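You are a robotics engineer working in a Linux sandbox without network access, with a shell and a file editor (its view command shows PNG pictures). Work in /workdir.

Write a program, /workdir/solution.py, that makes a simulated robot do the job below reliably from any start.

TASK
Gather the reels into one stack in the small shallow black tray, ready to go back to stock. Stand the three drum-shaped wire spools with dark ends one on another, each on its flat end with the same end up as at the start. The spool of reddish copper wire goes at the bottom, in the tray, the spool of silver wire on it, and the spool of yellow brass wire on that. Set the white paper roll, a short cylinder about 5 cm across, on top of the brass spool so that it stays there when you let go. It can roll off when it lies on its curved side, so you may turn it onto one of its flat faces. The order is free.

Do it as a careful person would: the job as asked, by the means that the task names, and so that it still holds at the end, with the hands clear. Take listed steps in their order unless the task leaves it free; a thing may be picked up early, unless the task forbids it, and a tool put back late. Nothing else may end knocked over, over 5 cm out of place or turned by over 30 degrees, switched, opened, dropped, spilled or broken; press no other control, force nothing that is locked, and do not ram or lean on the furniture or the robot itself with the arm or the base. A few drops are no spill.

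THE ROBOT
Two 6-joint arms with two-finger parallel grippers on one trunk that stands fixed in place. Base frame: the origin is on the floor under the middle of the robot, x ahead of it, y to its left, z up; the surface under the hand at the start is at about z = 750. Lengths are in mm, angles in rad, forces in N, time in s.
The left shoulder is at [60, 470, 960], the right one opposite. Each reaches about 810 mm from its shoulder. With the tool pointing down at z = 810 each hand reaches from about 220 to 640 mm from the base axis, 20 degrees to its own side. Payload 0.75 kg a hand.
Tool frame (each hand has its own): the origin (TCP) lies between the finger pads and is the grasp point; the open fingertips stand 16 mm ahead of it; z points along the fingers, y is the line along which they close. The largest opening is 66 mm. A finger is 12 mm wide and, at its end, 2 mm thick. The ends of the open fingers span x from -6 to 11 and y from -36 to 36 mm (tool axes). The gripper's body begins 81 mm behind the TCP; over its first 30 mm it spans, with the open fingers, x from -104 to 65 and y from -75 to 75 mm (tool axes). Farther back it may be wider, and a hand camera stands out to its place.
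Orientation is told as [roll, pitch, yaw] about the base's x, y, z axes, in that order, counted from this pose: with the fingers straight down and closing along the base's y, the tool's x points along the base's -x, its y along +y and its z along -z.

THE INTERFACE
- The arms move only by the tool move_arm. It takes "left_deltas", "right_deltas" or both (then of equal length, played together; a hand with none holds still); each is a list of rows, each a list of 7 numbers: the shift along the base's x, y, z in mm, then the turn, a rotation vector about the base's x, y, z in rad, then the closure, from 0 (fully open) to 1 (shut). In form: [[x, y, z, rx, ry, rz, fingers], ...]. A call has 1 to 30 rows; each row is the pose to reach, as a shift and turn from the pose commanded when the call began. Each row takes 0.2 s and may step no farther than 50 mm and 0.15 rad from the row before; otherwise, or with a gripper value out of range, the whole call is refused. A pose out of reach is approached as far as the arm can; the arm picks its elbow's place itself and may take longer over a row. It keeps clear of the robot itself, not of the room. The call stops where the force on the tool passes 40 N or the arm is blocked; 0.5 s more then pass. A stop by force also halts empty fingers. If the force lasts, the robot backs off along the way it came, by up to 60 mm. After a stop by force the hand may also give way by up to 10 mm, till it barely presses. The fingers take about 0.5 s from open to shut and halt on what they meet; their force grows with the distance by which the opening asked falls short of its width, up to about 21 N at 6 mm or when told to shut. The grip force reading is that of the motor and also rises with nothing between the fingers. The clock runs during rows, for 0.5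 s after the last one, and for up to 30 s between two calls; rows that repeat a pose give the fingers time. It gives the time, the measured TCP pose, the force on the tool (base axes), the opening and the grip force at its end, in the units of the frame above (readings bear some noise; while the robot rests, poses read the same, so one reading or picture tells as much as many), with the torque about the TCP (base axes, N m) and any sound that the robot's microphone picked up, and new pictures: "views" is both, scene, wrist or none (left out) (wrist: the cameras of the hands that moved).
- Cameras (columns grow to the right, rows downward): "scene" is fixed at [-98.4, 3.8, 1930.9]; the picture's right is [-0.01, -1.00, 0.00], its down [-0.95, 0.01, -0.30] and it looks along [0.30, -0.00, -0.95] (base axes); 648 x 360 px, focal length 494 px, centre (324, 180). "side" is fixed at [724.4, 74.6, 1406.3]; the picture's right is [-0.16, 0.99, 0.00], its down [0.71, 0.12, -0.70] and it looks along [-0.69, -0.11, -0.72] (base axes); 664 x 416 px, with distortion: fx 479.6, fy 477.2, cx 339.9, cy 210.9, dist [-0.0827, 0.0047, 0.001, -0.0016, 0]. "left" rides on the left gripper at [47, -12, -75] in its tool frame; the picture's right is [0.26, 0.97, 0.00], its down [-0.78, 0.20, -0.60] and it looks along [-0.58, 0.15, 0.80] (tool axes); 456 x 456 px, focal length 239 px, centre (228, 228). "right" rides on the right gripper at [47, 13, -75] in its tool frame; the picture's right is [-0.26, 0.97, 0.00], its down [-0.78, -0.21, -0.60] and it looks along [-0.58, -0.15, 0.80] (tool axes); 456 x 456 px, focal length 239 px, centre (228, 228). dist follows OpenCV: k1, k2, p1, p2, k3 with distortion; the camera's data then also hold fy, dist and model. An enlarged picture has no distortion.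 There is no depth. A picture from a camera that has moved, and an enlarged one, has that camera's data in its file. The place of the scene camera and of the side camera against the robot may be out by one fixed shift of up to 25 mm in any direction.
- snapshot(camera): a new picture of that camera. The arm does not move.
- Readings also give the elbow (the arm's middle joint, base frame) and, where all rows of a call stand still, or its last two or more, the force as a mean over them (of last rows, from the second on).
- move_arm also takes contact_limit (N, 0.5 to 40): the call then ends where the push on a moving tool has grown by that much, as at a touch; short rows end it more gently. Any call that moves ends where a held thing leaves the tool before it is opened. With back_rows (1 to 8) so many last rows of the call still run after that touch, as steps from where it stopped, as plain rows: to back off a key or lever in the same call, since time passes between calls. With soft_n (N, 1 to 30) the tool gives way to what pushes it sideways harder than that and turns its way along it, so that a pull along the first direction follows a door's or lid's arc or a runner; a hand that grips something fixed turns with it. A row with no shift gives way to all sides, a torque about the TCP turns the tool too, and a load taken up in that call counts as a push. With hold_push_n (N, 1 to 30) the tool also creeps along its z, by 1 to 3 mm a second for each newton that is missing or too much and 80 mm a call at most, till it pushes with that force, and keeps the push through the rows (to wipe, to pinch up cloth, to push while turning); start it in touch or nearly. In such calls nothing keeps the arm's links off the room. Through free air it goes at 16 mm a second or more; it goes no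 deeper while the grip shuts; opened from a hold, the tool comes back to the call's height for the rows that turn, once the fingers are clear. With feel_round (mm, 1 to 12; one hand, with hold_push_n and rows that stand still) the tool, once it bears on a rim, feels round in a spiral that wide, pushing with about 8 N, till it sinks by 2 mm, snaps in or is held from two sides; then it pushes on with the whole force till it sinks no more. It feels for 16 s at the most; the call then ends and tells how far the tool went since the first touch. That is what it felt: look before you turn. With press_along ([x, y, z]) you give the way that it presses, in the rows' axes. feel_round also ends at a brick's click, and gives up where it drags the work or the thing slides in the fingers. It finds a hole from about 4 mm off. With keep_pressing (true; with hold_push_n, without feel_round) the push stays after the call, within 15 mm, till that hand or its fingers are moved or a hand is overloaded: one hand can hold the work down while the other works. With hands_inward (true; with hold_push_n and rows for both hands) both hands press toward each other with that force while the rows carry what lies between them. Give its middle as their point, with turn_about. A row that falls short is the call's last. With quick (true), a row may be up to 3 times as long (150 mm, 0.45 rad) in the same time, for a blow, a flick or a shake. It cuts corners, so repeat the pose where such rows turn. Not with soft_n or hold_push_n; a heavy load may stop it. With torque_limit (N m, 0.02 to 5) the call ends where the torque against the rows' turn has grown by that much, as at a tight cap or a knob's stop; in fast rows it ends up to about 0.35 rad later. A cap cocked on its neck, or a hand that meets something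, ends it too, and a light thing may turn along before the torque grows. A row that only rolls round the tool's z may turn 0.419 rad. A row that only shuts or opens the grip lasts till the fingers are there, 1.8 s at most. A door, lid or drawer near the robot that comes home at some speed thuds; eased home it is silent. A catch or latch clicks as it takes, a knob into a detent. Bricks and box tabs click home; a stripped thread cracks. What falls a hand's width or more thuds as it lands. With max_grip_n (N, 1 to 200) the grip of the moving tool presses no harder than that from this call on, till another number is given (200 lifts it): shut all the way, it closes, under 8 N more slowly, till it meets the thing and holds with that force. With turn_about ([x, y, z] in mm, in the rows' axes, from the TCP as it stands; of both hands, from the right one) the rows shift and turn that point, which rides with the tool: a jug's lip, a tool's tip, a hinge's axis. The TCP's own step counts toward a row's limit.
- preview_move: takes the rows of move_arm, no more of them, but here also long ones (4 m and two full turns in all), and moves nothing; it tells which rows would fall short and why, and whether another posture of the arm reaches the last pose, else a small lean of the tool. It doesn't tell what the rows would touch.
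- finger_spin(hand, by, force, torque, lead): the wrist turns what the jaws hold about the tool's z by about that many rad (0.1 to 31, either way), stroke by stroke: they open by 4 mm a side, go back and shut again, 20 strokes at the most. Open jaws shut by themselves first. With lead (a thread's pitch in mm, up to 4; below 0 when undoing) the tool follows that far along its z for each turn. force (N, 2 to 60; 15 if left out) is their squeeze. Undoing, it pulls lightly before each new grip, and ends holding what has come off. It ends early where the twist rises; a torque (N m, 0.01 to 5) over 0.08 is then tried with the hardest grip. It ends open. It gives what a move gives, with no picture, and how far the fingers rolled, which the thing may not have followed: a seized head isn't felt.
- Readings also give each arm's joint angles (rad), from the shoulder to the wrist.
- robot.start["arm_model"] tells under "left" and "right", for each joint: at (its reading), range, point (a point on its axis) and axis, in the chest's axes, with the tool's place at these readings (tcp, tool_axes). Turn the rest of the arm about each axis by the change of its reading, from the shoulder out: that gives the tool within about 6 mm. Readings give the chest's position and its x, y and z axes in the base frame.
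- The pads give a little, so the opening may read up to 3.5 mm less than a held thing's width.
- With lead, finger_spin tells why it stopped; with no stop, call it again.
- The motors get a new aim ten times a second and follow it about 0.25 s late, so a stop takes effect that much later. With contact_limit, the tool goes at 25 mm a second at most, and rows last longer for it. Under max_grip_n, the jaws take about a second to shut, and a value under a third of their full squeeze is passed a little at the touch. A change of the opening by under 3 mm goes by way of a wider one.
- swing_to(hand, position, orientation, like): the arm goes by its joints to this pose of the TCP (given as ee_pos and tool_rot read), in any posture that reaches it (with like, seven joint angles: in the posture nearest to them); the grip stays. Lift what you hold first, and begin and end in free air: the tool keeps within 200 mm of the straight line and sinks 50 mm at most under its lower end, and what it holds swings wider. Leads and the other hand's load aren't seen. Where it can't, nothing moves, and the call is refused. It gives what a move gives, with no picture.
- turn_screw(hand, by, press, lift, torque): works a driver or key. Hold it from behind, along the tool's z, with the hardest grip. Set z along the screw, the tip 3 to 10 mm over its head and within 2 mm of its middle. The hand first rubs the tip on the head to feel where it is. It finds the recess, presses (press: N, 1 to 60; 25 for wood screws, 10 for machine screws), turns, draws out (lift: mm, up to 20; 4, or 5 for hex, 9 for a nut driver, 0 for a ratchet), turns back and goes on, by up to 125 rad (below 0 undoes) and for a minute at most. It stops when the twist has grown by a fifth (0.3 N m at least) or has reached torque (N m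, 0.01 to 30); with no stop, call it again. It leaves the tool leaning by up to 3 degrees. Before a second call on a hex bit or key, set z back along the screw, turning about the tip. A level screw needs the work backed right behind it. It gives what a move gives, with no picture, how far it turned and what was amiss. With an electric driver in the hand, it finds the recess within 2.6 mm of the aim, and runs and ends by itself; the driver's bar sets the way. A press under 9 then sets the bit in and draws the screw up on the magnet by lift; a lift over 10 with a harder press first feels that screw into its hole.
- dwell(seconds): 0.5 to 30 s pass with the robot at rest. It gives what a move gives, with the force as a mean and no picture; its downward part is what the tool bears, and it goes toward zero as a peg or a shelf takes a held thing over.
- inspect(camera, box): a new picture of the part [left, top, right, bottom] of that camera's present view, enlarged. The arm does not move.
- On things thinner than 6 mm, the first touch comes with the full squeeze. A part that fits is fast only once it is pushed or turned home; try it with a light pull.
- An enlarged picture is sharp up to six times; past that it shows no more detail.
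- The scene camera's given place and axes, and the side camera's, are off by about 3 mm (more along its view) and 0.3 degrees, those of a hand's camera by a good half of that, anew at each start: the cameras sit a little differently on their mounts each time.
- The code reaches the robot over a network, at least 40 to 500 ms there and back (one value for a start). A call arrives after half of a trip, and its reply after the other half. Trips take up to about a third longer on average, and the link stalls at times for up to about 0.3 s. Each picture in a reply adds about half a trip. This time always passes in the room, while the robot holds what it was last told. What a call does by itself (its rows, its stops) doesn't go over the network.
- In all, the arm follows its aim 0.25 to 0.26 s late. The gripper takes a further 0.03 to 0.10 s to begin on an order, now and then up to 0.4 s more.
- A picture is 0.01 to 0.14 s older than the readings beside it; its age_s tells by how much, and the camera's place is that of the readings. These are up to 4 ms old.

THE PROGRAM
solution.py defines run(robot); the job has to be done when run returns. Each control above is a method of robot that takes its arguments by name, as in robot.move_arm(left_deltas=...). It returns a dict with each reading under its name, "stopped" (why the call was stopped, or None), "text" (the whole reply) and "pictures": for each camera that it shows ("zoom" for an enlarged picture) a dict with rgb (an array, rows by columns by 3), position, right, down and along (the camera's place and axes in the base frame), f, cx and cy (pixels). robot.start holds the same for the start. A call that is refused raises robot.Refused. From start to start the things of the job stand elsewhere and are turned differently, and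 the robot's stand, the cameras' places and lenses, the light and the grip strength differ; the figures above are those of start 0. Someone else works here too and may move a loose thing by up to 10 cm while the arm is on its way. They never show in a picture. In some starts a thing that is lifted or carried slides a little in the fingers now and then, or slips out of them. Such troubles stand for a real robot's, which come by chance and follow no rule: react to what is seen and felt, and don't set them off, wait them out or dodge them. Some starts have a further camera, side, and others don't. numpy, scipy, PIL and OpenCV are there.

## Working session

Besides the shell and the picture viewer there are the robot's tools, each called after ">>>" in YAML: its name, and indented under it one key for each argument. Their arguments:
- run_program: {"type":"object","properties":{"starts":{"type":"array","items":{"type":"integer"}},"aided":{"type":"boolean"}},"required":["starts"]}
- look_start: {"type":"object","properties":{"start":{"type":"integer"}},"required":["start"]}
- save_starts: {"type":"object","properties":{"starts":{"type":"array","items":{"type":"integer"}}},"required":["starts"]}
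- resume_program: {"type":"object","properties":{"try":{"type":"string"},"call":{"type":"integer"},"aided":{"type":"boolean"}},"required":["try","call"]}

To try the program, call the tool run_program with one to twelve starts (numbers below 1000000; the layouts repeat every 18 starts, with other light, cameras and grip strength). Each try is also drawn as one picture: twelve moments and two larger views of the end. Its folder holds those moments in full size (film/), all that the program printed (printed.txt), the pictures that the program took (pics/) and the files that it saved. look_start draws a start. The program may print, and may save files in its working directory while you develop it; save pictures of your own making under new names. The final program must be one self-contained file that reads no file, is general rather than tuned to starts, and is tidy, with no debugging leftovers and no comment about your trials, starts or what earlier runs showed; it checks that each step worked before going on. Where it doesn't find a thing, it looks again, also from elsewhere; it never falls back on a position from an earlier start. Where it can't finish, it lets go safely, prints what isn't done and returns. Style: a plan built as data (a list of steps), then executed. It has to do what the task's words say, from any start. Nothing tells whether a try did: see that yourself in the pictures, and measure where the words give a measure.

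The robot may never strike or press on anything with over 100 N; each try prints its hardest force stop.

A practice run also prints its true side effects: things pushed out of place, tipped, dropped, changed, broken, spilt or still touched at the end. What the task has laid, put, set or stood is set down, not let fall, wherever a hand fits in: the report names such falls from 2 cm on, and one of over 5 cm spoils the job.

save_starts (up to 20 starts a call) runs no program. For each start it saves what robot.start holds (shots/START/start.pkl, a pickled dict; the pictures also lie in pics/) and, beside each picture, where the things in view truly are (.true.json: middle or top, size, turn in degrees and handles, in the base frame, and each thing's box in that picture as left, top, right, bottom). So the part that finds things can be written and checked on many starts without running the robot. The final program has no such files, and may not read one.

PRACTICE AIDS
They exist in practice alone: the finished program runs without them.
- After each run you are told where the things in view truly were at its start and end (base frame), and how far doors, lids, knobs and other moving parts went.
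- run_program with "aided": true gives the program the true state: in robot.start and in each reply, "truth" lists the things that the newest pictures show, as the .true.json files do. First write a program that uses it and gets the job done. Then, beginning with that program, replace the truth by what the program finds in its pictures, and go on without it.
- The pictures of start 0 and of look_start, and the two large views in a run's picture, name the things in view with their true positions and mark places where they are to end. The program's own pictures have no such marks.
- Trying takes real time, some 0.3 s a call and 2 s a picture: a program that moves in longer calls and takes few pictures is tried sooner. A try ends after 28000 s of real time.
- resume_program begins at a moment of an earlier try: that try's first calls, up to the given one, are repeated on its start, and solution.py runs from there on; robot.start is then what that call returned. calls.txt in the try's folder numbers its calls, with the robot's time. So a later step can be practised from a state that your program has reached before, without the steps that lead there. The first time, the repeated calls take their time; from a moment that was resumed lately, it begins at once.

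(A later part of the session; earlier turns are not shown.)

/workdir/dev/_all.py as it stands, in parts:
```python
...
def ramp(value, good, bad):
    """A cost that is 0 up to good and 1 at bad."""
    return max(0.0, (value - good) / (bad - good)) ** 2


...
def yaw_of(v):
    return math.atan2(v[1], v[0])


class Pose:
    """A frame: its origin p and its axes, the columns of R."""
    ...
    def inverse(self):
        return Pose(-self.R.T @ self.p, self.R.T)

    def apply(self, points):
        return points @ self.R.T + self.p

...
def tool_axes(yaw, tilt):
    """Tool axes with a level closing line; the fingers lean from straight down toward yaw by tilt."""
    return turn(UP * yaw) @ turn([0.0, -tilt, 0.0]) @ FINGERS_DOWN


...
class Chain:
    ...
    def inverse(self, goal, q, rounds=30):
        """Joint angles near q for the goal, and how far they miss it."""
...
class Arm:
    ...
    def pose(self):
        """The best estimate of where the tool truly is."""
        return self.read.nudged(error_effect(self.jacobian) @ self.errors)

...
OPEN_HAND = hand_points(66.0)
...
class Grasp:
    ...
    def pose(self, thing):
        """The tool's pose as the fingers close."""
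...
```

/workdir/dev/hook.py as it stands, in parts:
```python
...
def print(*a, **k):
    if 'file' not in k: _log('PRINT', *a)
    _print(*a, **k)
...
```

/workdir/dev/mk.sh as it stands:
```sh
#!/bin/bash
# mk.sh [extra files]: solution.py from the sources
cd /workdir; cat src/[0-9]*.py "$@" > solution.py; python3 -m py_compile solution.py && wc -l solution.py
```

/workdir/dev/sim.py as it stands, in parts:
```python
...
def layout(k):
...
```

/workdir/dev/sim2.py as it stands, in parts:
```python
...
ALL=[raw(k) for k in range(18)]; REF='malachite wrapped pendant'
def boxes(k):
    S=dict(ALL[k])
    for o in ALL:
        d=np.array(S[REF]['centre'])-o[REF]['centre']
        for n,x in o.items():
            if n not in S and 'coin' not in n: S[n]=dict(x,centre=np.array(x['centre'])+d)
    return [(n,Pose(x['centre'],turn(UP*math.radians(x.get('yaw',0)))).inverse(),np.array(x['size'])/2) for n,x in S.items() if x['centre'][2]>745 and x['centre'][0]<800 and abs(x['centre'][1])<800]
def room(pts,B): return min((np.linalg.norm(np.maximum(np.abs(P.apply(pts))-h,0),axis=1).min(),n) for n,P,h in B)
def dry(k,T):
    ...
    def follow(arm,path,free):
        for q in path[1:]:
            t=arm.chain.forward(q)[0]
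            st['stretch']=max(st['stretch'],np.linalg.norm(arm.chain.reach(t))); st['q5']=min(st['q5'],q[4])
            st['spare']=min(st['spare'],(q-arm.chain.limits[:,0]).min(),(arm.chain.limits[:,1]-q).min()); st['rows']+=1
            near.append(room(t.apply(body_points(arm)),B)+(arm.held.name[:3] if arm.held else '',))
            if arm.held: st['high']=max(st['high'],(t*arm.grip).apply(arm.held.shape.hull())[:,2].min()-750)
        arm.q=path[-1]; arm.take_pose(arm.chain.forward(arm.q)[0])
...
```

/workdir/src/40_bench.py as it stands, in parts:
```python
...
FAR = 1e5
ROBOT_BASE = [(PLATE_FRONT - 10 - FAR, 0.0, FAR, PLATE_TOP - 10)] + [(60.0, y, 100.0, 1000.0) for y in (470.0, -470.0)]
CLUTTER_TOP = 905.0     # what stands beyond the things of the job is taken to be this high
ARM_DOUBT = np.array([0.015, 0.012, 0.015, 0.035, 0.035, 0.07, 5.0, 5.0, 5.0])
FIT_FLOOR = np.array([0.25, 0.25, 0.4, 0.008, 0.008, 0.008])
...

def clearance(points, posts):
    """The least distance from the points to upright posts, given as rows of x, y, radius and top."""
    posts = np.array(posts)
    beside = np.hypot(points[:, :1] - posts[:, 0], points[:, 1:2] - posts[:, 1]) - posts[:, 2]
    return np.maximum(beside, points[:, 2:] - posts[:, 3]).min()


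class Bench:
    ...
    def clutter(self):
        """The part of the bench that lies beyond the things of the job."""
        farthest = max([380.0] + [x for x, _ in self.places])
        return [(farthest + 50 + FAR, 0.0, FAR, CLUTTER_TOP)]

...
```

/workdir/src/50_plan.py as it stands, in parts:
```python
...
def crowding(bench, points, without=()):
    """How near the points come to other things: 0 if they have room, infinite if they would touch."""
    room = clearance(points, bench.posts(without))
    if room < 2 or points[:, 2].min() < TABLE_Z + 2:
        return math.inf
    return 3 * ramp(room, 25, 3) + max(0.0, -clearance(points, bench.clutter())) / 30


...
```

```bash
cd /workdir; python3 - <<'E'
def sub(f,a,b,n=1):
    s=open(f).read(); assert s.count(a)==n,(f,a,s.count(a)); open(f,'w').write(s.replace(a,b))
B,P='src/40_bench.py','src/50_plan.py'
sub(B,'''CLUTTER_TOP = 905.0     # what stands beyond the things of the job is taken to be this high
''','''CLUTTER_TOP, JUG_TOP = 850.0, 910.0     # how high the other things at the back of the bench are taken to be
''')
sub(B,'''        """The part of the bench that lies beyond the things of the job."""
        farthest = max([380.0] + [x for x, _ in self.places])
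        return [(farthest + 50 + FAR, 0.0, FAR, CLUTTER_TOP)]''','''        """The part of the bench that lies beyond the things of the job; it is tallest on the left."""
        begins = max([380.0] + [x for x, _ in self.places]) + 45
        return [(begins + FAR, 0.0, FAR, CLUTTER_TOP), (begins + 490, 480.0, 500.0, JUG_TOP)]''')
sub(P,'max(0.0, -clearance(points, bench.clutter())) / 30','max(0.0, 5 - clearance(points, bench.clutter())) / 18')
E
(OMP_NUM_THREADS=1 python3 dev/sim2.py 0 0 1 2 3 4 5 6 7 8 > /tmp/a.txt 2>&1 & OMP_NUM_THREADS=1 python3 dev/sim2.py 0 9 10 11 12 13 14 15 16 17 > /tmp/b.txt 2>&1; wait); cat /tmp/a.txt /tmp/b.txt
```

```text
0  stretch 545 q5 0.54 spare 0.32 rows 586 high 122 r+0.0/0.30 r+1.5/0.30 l+0.9/0.45 r-0.5/0.00 | 49 bench sca cop
1  stretch 545 q5 0.54 spare 0.38 rows 600 high 112 r+1.8/0.30 r-0.3/0.15 l+1.2/0.45 r-1.4/-0.25 | 36 cash box 
2  stretch 573 q5 0.50 spare 0.33 rows 569 high 112 l-1.5/0.15 l-0.3/0.45 l+1.2/0.30 r-2.4/-0.25 | 33 cash box 
3  stretch 565 q5 0.52 spare 0.22 rows 564 high 112 r+0.6/0.45 r-1.2/0.00 l+0.9/0.60 r-0.2/-0.25 | 47 cash box 
4  stretch 563 q5 0.35 spare 0.18 rows 549 high 137 l+0.9/0.45 l+0.3/0.45 l+0.9/0.60 r-1.3/0.30! | 40 bench sca cop
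5  stretch 545 q5 0.51 spare 0.27 rows 459 high 112 r-0.3/0.30 r-0.3/0.15 r-0.3/0.60 r-1.6/-0.25 | 0 cash box 
6  stretch 560 q5 0.59 spare 0.35 rows 539 high 112 l-1.5/0.45 l-0.3/0.30 l+0.9/0.30 r-2.6/-0.38 | 9 cash box 
7  stretch 551 q5 0.35 spare 0.08 rows 592 high 112 l+0.6/-0.15 r+1.5/0.60 l+0.0/0.00 r-3.0/-0.50 | 14 bench sca 
8  stretch 545 q5 0.46 spare 0.35 rows 644 high 113 l-1.5/0.30 r+1.8/0.15 l+0.6/0.30 r+2.7/-0.75 | 57 bench sca rol
9  stretch 545 q5 0.51 spare 0.35 rows 647 high 112 l-1.8/0.15 r+1.8/0.45 l+0.3/0.15 r-1.4/-0.38 | 69 rubber st cop
10  stretch 545 q5 0.46 spare 0.35 rows 525 high 112 r-0.6/0.45 r-1.2/0.45 l+0.9/0.60 r+1.1/-0.25 | 16 cash box 
11  stretch 550 q5 0.21 spare 0.24 rows 556 high 112 l+0.9/0.45 r-0.9/0.60 l+0.9/0.45 r+0.1/-0.25 | 1 cash box 
12  stretch 555 q5 0.47 spare 0.34 rows 513 high 112 r-0.6/0.30 r-0.9/0.30 l+0.9/0.60 r-1.9/-0.25 | 21 cash box 
13  stretch 547 q5 0.54 spare 0.35 rows 554 high 112 l+0.9/0.60 r-0.9/0.30 l+1.2/0.45 r-0.5/-0.12 | 82 cash box 
14  stretch 545 q5 0.54 spare 0.36 rows 591 high 112 r-0.3/0.45 r-0.9/-0.15 l+0.9/0.60 r+0.9/-0.38 | 61 cash box rol
15  stretch 545 q5 0.53 spare 0.34 rows 589 high 137 l+0.9/0.45 r-0.9/0.60 l+1.2/0.45 r+1.3/-0.50 | 36 cash box 
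16  stretch 540 q5 0.53 spare 0.37 rows 600 high 111 r+1.5/0.30 r+1.8/0.15 l+0.9/0.45 r-2.4/-0.75 | 46 cash box rol
17  stretch 545 q5 0.46 spare 0.37 rows 602 high 112 l-1.5/0.15 r+1.5/0.45 l+0.3/0.15 r-0.6/-0.38 | 54 bench sca 
```

```bash
cd /workdir; cat > dev/an52.py <<'E'
exec(open('/workdir/dev/sim2.py').read().split("def dry")[0])
for k in (5,11,0,10):
    print(k,layout(k)['roll'].p)
    for n,P,h in boxes(k):
        c=P.inverse().p
        if 'cash' in n: print('  %-30s'%n,n in ALL[k],c.round(),(2*h).round(),round(math.degrees(yaw_of(P.inverse().R[:,0]))),'top',c[2]+h[2])
E
python3 dev/an52.py; ls runs/010_start29/ | grep -v '^[fv][0-9]'; ls runs/010_start29/film; grep -n 'take \|set_on' runs/010_start29/out.txt
```

```text
5 [ 455. -296.  775.]
  cash box                       False [ 608. -405.  777.] [250. 159.  55.] -90 top 804.5
11 [ 465. -302.  775.]
  cash box                       False [ 608. -355.  777.] [250. 159.  55.] -90 top 804.5
0 [ 336. -179.  775.]
  cash box                       True [ 558. -355.  777.] [250. 159.  55.] -90 top 804.5
10 [ 463. -216.  775.]
  cash box                       True [ 608. -355.  777.] [250. 159.  55.] -90 top 804.5
calls.txt
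film
film.png
moves.pkl
out.txt
pics
printed.txt
solution.py
00_0s.png
01_14s.png
02_33s.png
03_50s.png
04_69s.png
05_93s.png
06_114s.png
07_140s.png
08_168s.png
09_192s.png
10_233s.png
11_272s.png
28:   43 take left yaw -0.15 tilt 0.30 tip 0.0 copper spool
41:   62 set_on left yaw -0.15 tilt 0.30 tip 0.0 tray
66:   86 take right yaw -0.07 tilt 0.60 tip 0.0 silver spool
81:  120 take left yaw -0.76 tilt 0.45 tip 0.0 silver spool
94:  144 set_on left yaw -0.76 tilt 0.45 tip 0.0 copper spool
122:  168 take left yaw 0.29 tilt 0.45 tip 0.0 brass spool
134:  186 set_on left yaw 0.29 tilt 0.45 tip 0.0 silver spool
162:  212 take right yaw 0.00 tilt 0.00 tip 1.6 roll
174:  235 set_on right yaw 0.00 tilt 0.00 tip 1.6 brass spool
```

```bash
cd /workdir; sed -i "s/near.append(room(t.apply(body_points(arm)),B)+(arm.held.name\[:3\] if arm.held else '',))/near.append(room(t.apply(body_points(arm)),B)+((arm.held.name[:3] if arm.held else '')+' at %s tilt %.2f'%(t.p.round(),math.acos(min(1,-t.R[2,2]))),))/" dev/sim2.py; sed -i "s/axis=1).min(),n) for n,P,h in B)/axis=1).min(),n) for n,P,h in B)/" dev/sim2.py; python3 dev/sim2.py 0 5 11; python3 - <<'E'
exec(open('/workdir/dev/sim2.py').read().split("def dry")[0])
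B=boxes(11); pose=Pose([469,-302,775],tool_axes(0.5,-0.25)); pts=pose.apply(OPEN_HAND)
d=[room(p[None],B)[0] for p in pts]; i=np.argmin(d); print(d[i],pts[i],OPEN_HAND[i])
E
```

```text
5  stretch 545 q5 0.51 spare 0.27 rows 459 high 112 r-0.3/0.30 r-0.3/0.15 r-0.3/0.60 r-1.6/-0.25 | 0 cash box  at [ 458. -303.  774.] tilt 0.25
11  stretch 550 q5 0.21 spare 0.24 rows 556 high 112 l+0.9/0.45 r-0.9/0.60 l+0.9/0.45 r+0.1/-0.25 | 1 cash box  at [ 472. -298.  774.] tilt 0.27
2.7019545300457706 [ 528.1 -344.1  807.2] [-22.7 -65.2 -39. ]
```

```bash
cd /workdir; python3 - <<'E'
def sub(f,a,b,n=1):
    s=open(f).read(); assert s.count(a)==n,(f,a,s.count(a)); open(f,'w').write(s.replace(a,b))
B,P='src/40_bench.py','src/50_plan.py'
sub(B,'''def clearance(points, posts):
    """The least distance from the points to upright posts, given as rows of x, y, radius and top."""
    posts = np.array(posts)
    beside = np.hypot(points[:, :1] - posts[:, 0], points[:, 1:2] - posts[:, 1]) - posts[:, 2]
    return np.maximum(beside, points[:, 2:] - posts[:, 3]).min()
''','''def gaps(points, posts):
    """How far each point is beside and above each of some upright posts, given as rows of x, y, radius and top."""
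    x, y, radius, top = np.array(posts).T
    return np.hypot(points[:, :1] - x, points[:, 1:2] - y) - radius, points[:, 2:] - top


def clearance(points, posts):
    return np.maximum(*gaps(points, posts)).min()
''')
sub(P,'''    return 3 * ramp(room, 25, 3) + max(0.0, 5 - clearance(points, bench.clutter())) / 18
''','''    beside, above = gaps(points, bench.clutter())
    overhang = (np.clip((8 - beside) / 25, 0, 1) * np.minimum(above - 8, 0) ** 2).max()
    return 3 * ramp(room, 25, 3) + overhang / 26 ** 2
''')
E
(OMP_NUM_THREADS=1 python3 dev/sim2.py 0 0 1 2 3 4 5 6 7 8 > /tmp/a.txt 2>&1 & OMP_NUM_THREADS=1 python3 dev/sim2.py 0 9 10 11 12 13 14 15 16 17 > /tmp/b.txt 2>&1; wait); cat /tmp/a.txt /tmp/b.txt | sed 's/rows [0-9]* //; s/ at .*//'
```

```text
0  stretch 545 q5 0.54 spare 0.32 high 122 r+0.0/0.30 r+1.5/0.30 l+0.9/0.45 r-0.5/0.00 | 49 bench sca cop
1  stretch 545 q5 0.54 spare 0.38 high 112 r+1.8/0.30 r-0.3/0.15 l+1.2/0.45 r-1.4/-0.25 | 36 cash box 
2  stretch 573 q5 0.48 spare 0.33 high 112 l-1.5/0.15 l-0.3/0.45 l+0.3/0.15 r-2.4/-0.25 | 33 cash box 
3  stretch 565 q5 0.52 spare 0.22 high 112 r+0.6/0.45 r-1.2/0.00 l+0.9/0.60 r-0.2/-0.25 | 47 cash box 
4  stretch 563 q5 0.35 spare 0.18 high 137 l+0.9/0.45 l+0.3/0.45 l+0.9/0.60 r-1.3/0.30! | 40 bench sca cop
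5  stretch 545 q5 0.51 spare 0.27 high 112 r-0.3/0.30 r-0.3/0.15 r-0.3/0.60 r+1.5/-0.12 | 13 cash box 
6  stretch 560 q5 0.59 spare 0.35 high 112 l-1.5/0.45 l-0.3/0.30 l+0.9/0.30 r-2.6/-0.38 | 9 cash box 
7  stretch 551 q5 0.35 spare 0.08 high 112 l+0.6/-0.15 r+1.5/0.60 l+0.0/0.00 r-3.0/-0.50 | 14 bench sca 
8  stretch 545 q5 0.46 spare 0.35 high 136 l-1.5/0.30 r+1.8/0.15 l+0.6/0.30 r+2.7/-0.75 | 69 cash box rol
9  stretch 545 q5 0.51 spare 0.35 high 112 l-1.8/0.15 r+1.8/0.45 l+0.3/0.15 r-1.4/-0.38 | 69 rubber st cop
10  stretch 545 q5 0.46 spare 0.35 high 112 r-0.6/0.45 r-1.2/0.45 l+0.9/0.60 r+1.1/-0.25 | 16 cash box 
11  stretch 550 q5 0.42 spare 0.27 high 122 l+0.9/0.45 r-0.9/0.60 l+0.9/0.45 r+0.1/0.00 | 11 cash box 
12  stretch 555 q5 0.46 spare 0.32 high 112 r-0.6/0.30 r-0.9/0.30 l+0.9/0.60 r+1.3/0.00 | 56 bench sca 
13  stretch 547 q5 0.53 spare 0.35 high 112 l+0.9/0.60 r-0.9/0.30 l+0.9/0.60 r-0.5/-0.12 | 82 cash box 
14  stretch 545 q5 0.54 spare 0.36 high 112 r-0.3/0.45 r-0.9/-0.15 l+0.9/0.60 r+0.9/-0.38 | 61 cash box rol
15  stretch 545 q5 0.31 spare 0.34 high 112 l+0.9/0.45 r-0.9/0.60 l+1.2/0.45 r+1.3/-0.38 | 35 cash box 
16  stretch 540 q5 0.53 spare 0.37 high 111 r+1.5/0.30 r+1.8/0.15 l+0.9/0.45 r-2.4/-0.75 | 46 cash box rol
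17  stretch 545 q5 0.46 spare 0.37 high 112 l-1.5/0.15 r+1.5/0.45 l+0.3/0.15 r-0.6/-0.38 | 54 bench sca 
```

```bash
cd /workdir; (OMP_NUM_THREADS=1 python3 dev/sim2.py 1 $(seq 0 17) > /tmp/a.txt 2>&1 & OMP_NUM_THREADS=1 python3 dev/sim2.py 2 $(seq 0 17) > /tmp/b.txt 2>&1; wait); cat /tmp/a.txt /tmp/b.txt | sed 's/rows [0-9]* //; s/ at .*//; s/stretch/st/; s/spare/sp/; s/high/h/'
```

```text
0 rol->(346,-277) st 545 q5 0.54 sp 0.32 h 118 r+0.0/0.30 r+1.5/0.30 l+0.9/0.45 r-0.2/0.00 | 49 cash box 
1 bra->(402,171) st 545 q5 0.54 sp 0.38 h 112 r+1.8/0.30 r-0.3/0.15 l+0.9/0.45 r-1.4/-0.25 | 33 malachite bra
2 sil->(236,-31) st 573 q5 0.48 sp 0.35 h 112 l-1.5/0.15 l-1.5/0.30 l+0.3/0.15 r-2.4/-0.25 | 33 cash box 
3 bra->(396,296) st 565 q5 0.43 sp 0.22 h 112 r+0.6/0.45 r-1.2/0.00 l+0.9/0.60 r-0.2/-0.25 | 33 malachite bra
4 rol->(480,-121) st 563 q5 0.36 sp 0.18 h 137 l+0.9/0.45 l+0.3/0.45 l+0.9/0.60 r-1.4/0.30! | 40 bench sca cop
5 bra->(383,183) st 545 q5 0.57 sp 0.35 h 112 r-0.3/0.30 r-0.3/0.15 l-0.0/0.15 RELAY(335,-15) r+0.3/0.30 r+1.5/-0.12 | 13 cash box 
6 bra->(353,302) st 560 q5 0.59 sp 0.35 h 112 l-1.2/0.45 l-0.3/0.30 l-1.2/0.45 r-2.6/-0.38 | 9 cash box 
7 rol->(341,-81) st 566 q5 0.36 sp 0.21 h 128 l+0.6/-0.15 l+0.9/0.15 l+1.2/0.15 r+0.1/0.00 | 73 bench sca 
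8 bra->(413,153) st 545 q5 0.44 sp 0.30 h 112 l-1.5/0.30 r+1.8/0.30 l+0.6/0.30 r-0.5/-0.12 | 31 malachite 
9 bra->(313,265) st 545 q5 0.61 sp 0.35 h 112 l-1.8/0.15 r+1.8/0.45 l+1.2/0.45 r-1.4/-0.38 | 69 rubber st cop
10 bra->(492,120) st 545 q5 0.46 sp 0.35 h 112 r-0.6/0.45 r-1.2/0.45 l+0.6/0.60 r+1.1/-0.25 | 16 cash box 
11 sil->(309,-143) st 550 q5 0.39 sp 0.27 h 122 l+0.9/0.45 r-0.9/0.60 l+0.9/0.45 r+0.1/0.00 | 11 cash box 
12 cop->(266,-16) st 555 q5 0.46 sp 0.32 h 112 r+0.6/0.30 r-0.9/0.30 l+0.9/0.60 r+1.3/0.00 | 56 bench sca 
13 rol->(388,-208) st 547 q5 0.53 sp 0.35 h 112 l+0.9/0.60 r-0.9/0.30 l+0.9/0.60 r-0.5/-0.12 | 37 cash box 
14 rol->(278,-400) st 545 q5 0.54 sp 0.36 h 112 r-0.3/0.45 r-0.9/-0.15 l+0.9/0.60 r+1.1/-0.38 | 62 cash box rol
15 rol->(359,-353) st 545 q5 0.53 sp 0.34 h 112 l+0.9/0.45 r-0.9/0.60 l+1.2/0.45 r-1.7/-0.38 | 46 bench sca cop
16 tra->(331,-101) st 541 q5 0.57 sp 0.38 h 138 r+1.5/0.15 r-0.6/-0.15 l-0.9/0.60 r-2.4/-0.75 | 46 cash box rol
17 bra->(226,274) st 545 q5 0.57 sp 0.37 h 112 l-1.8/0.15 r+1.5/0.45 l-1.8/0.45 r-0.6/-0.38 | 54 bench sca 
0 rol->(427,-160) st 545 q5 0.57 sp 0.28 h 112 r+0.0/0.30 r+1.5/0.30 l-0.9/0.45 r+2.8/-0.25 | 21 bench sca rol
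1 bra->(235,111) st 545 q5 0.54 sp 0.38 h 112 r+1.8/0.30 r-0.3/0.15 l-1.8/0.45 r-1.4/-0.25 | 36 cash box 
2 bra->(410,191) st 573 q5 0.62 sp 0.33 h 112 l-1.5/0.15 l-0.3/0.45 l+0.9/0.30 r-2.4/-0.25 | 33 cash box 
3 rol->(358,-273) st 565 q5 0.52 sp 0.22 h 118 r+0.6/0.45 r-1.2/0.00 l+0.9/0.60 r-0.2/0.00 | 49 cash box 
4 bra->(397,196) st 563 q5 0.35 sp 0.18 h 137 l+1.8/0.45 l+0.3/0.45 l+0.9/0.45 r-1.3/0.30! | 40 bench sca cop
5 sil->(365,-84) st 545 q5 0.51 sp 0.27 h 112 r+0.6/0.15 r-0.6/0.30 r-0.3/0.60 r+1.5/-0.12 | 13 cash box 
6 rol->(442,-205) st 560 q5 0.49 sp 0.35 h 137 l-1.5/0.30 l-0.3/0.30 l+0.9/0.30 r-2.5/-0.62 | 30 cash box 
7 sil->(316,-90) st 551 q5 0.35 sp 0.08 h 112 l+0.6/-0.15 l+0.3/0.45 l+0.0/0.00 r-3.0/-0.50 | 14 bench sca 
8 rol->(354,-158) st 545 q5 0.55 sp 0.35 h 112 l-1.5/0.30 r+1.8/0.15 l+0.6/0.30 r+2.4/-0.25 | 75 bench sca cop
9 cop->(271,15) st 544 q5 0.51 sp 0.36 h 112 l-0.6/0.30 r+1.8/0.45 l+0.3/0.15 r-1.4/-0.38 | 78 bench sca 
10 cop->(238,68) st 546 q5 0.46 sp 0.29 h 112 r+1.2/0.45 r-1.2/0.45 l+0.9/0.60 r+1.1/-0.25 | 16 cash box 
11 bra->(420,312) st 550 q5 0.42 sp 0.27 h 122 l+0.9/0.45 r-0.9/0.60 l+1.2/0.45 r+0.1/0.00 | 11 cash box 
12 bra->(295,185) st 555 q5 0.55 sp 0.32 h 112 r-0.6/0.30 r-0.9/0.30 l-0.9/0.60 r+1.3/0.00 | 56 bench sca 
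13 rol->(230,-237) st 547 q5 0.53 sp 0.35 h 112 l+0.9/0.60 r-0.9/0.30 l+0.9/0.60 r-0.7/-0.38 | 83 bench sca cop
14 cop->(392,105) st 545 q5 0.54 sp 0.33 h 112 l+0.9/0.60 r-0.9/-0.15 l+0.9/0.60 r+0.9/-0.38 | 61 cash box rol
15 bra->(369,351) st 545 q5 0.31 sp 0.34 h 112 l+0.9/0.45 r-0.9/0.60 l+1.2/0.45 r+1.3/-0.38 | 35 cash box 
16 bra->(370,185) st 540 q5 0.55 sp 0.37 h 111 r+1.5/0.30 r+1.8/0.15 l+0.9/0.45 r-2.4/-0.75 | 46 cash box rol
17 rol->(276,-364) st 545 q5 0.46 sp 0.37 h 112 l-1.5/0.15 r+1.5/0.45 l+0.3/0.15 r-0.2/-0.38 | 52 cash box 
```

```bash
cd /workdir; dev/mk.sh dev/hook.py
```

```text
1576 solution.py
```

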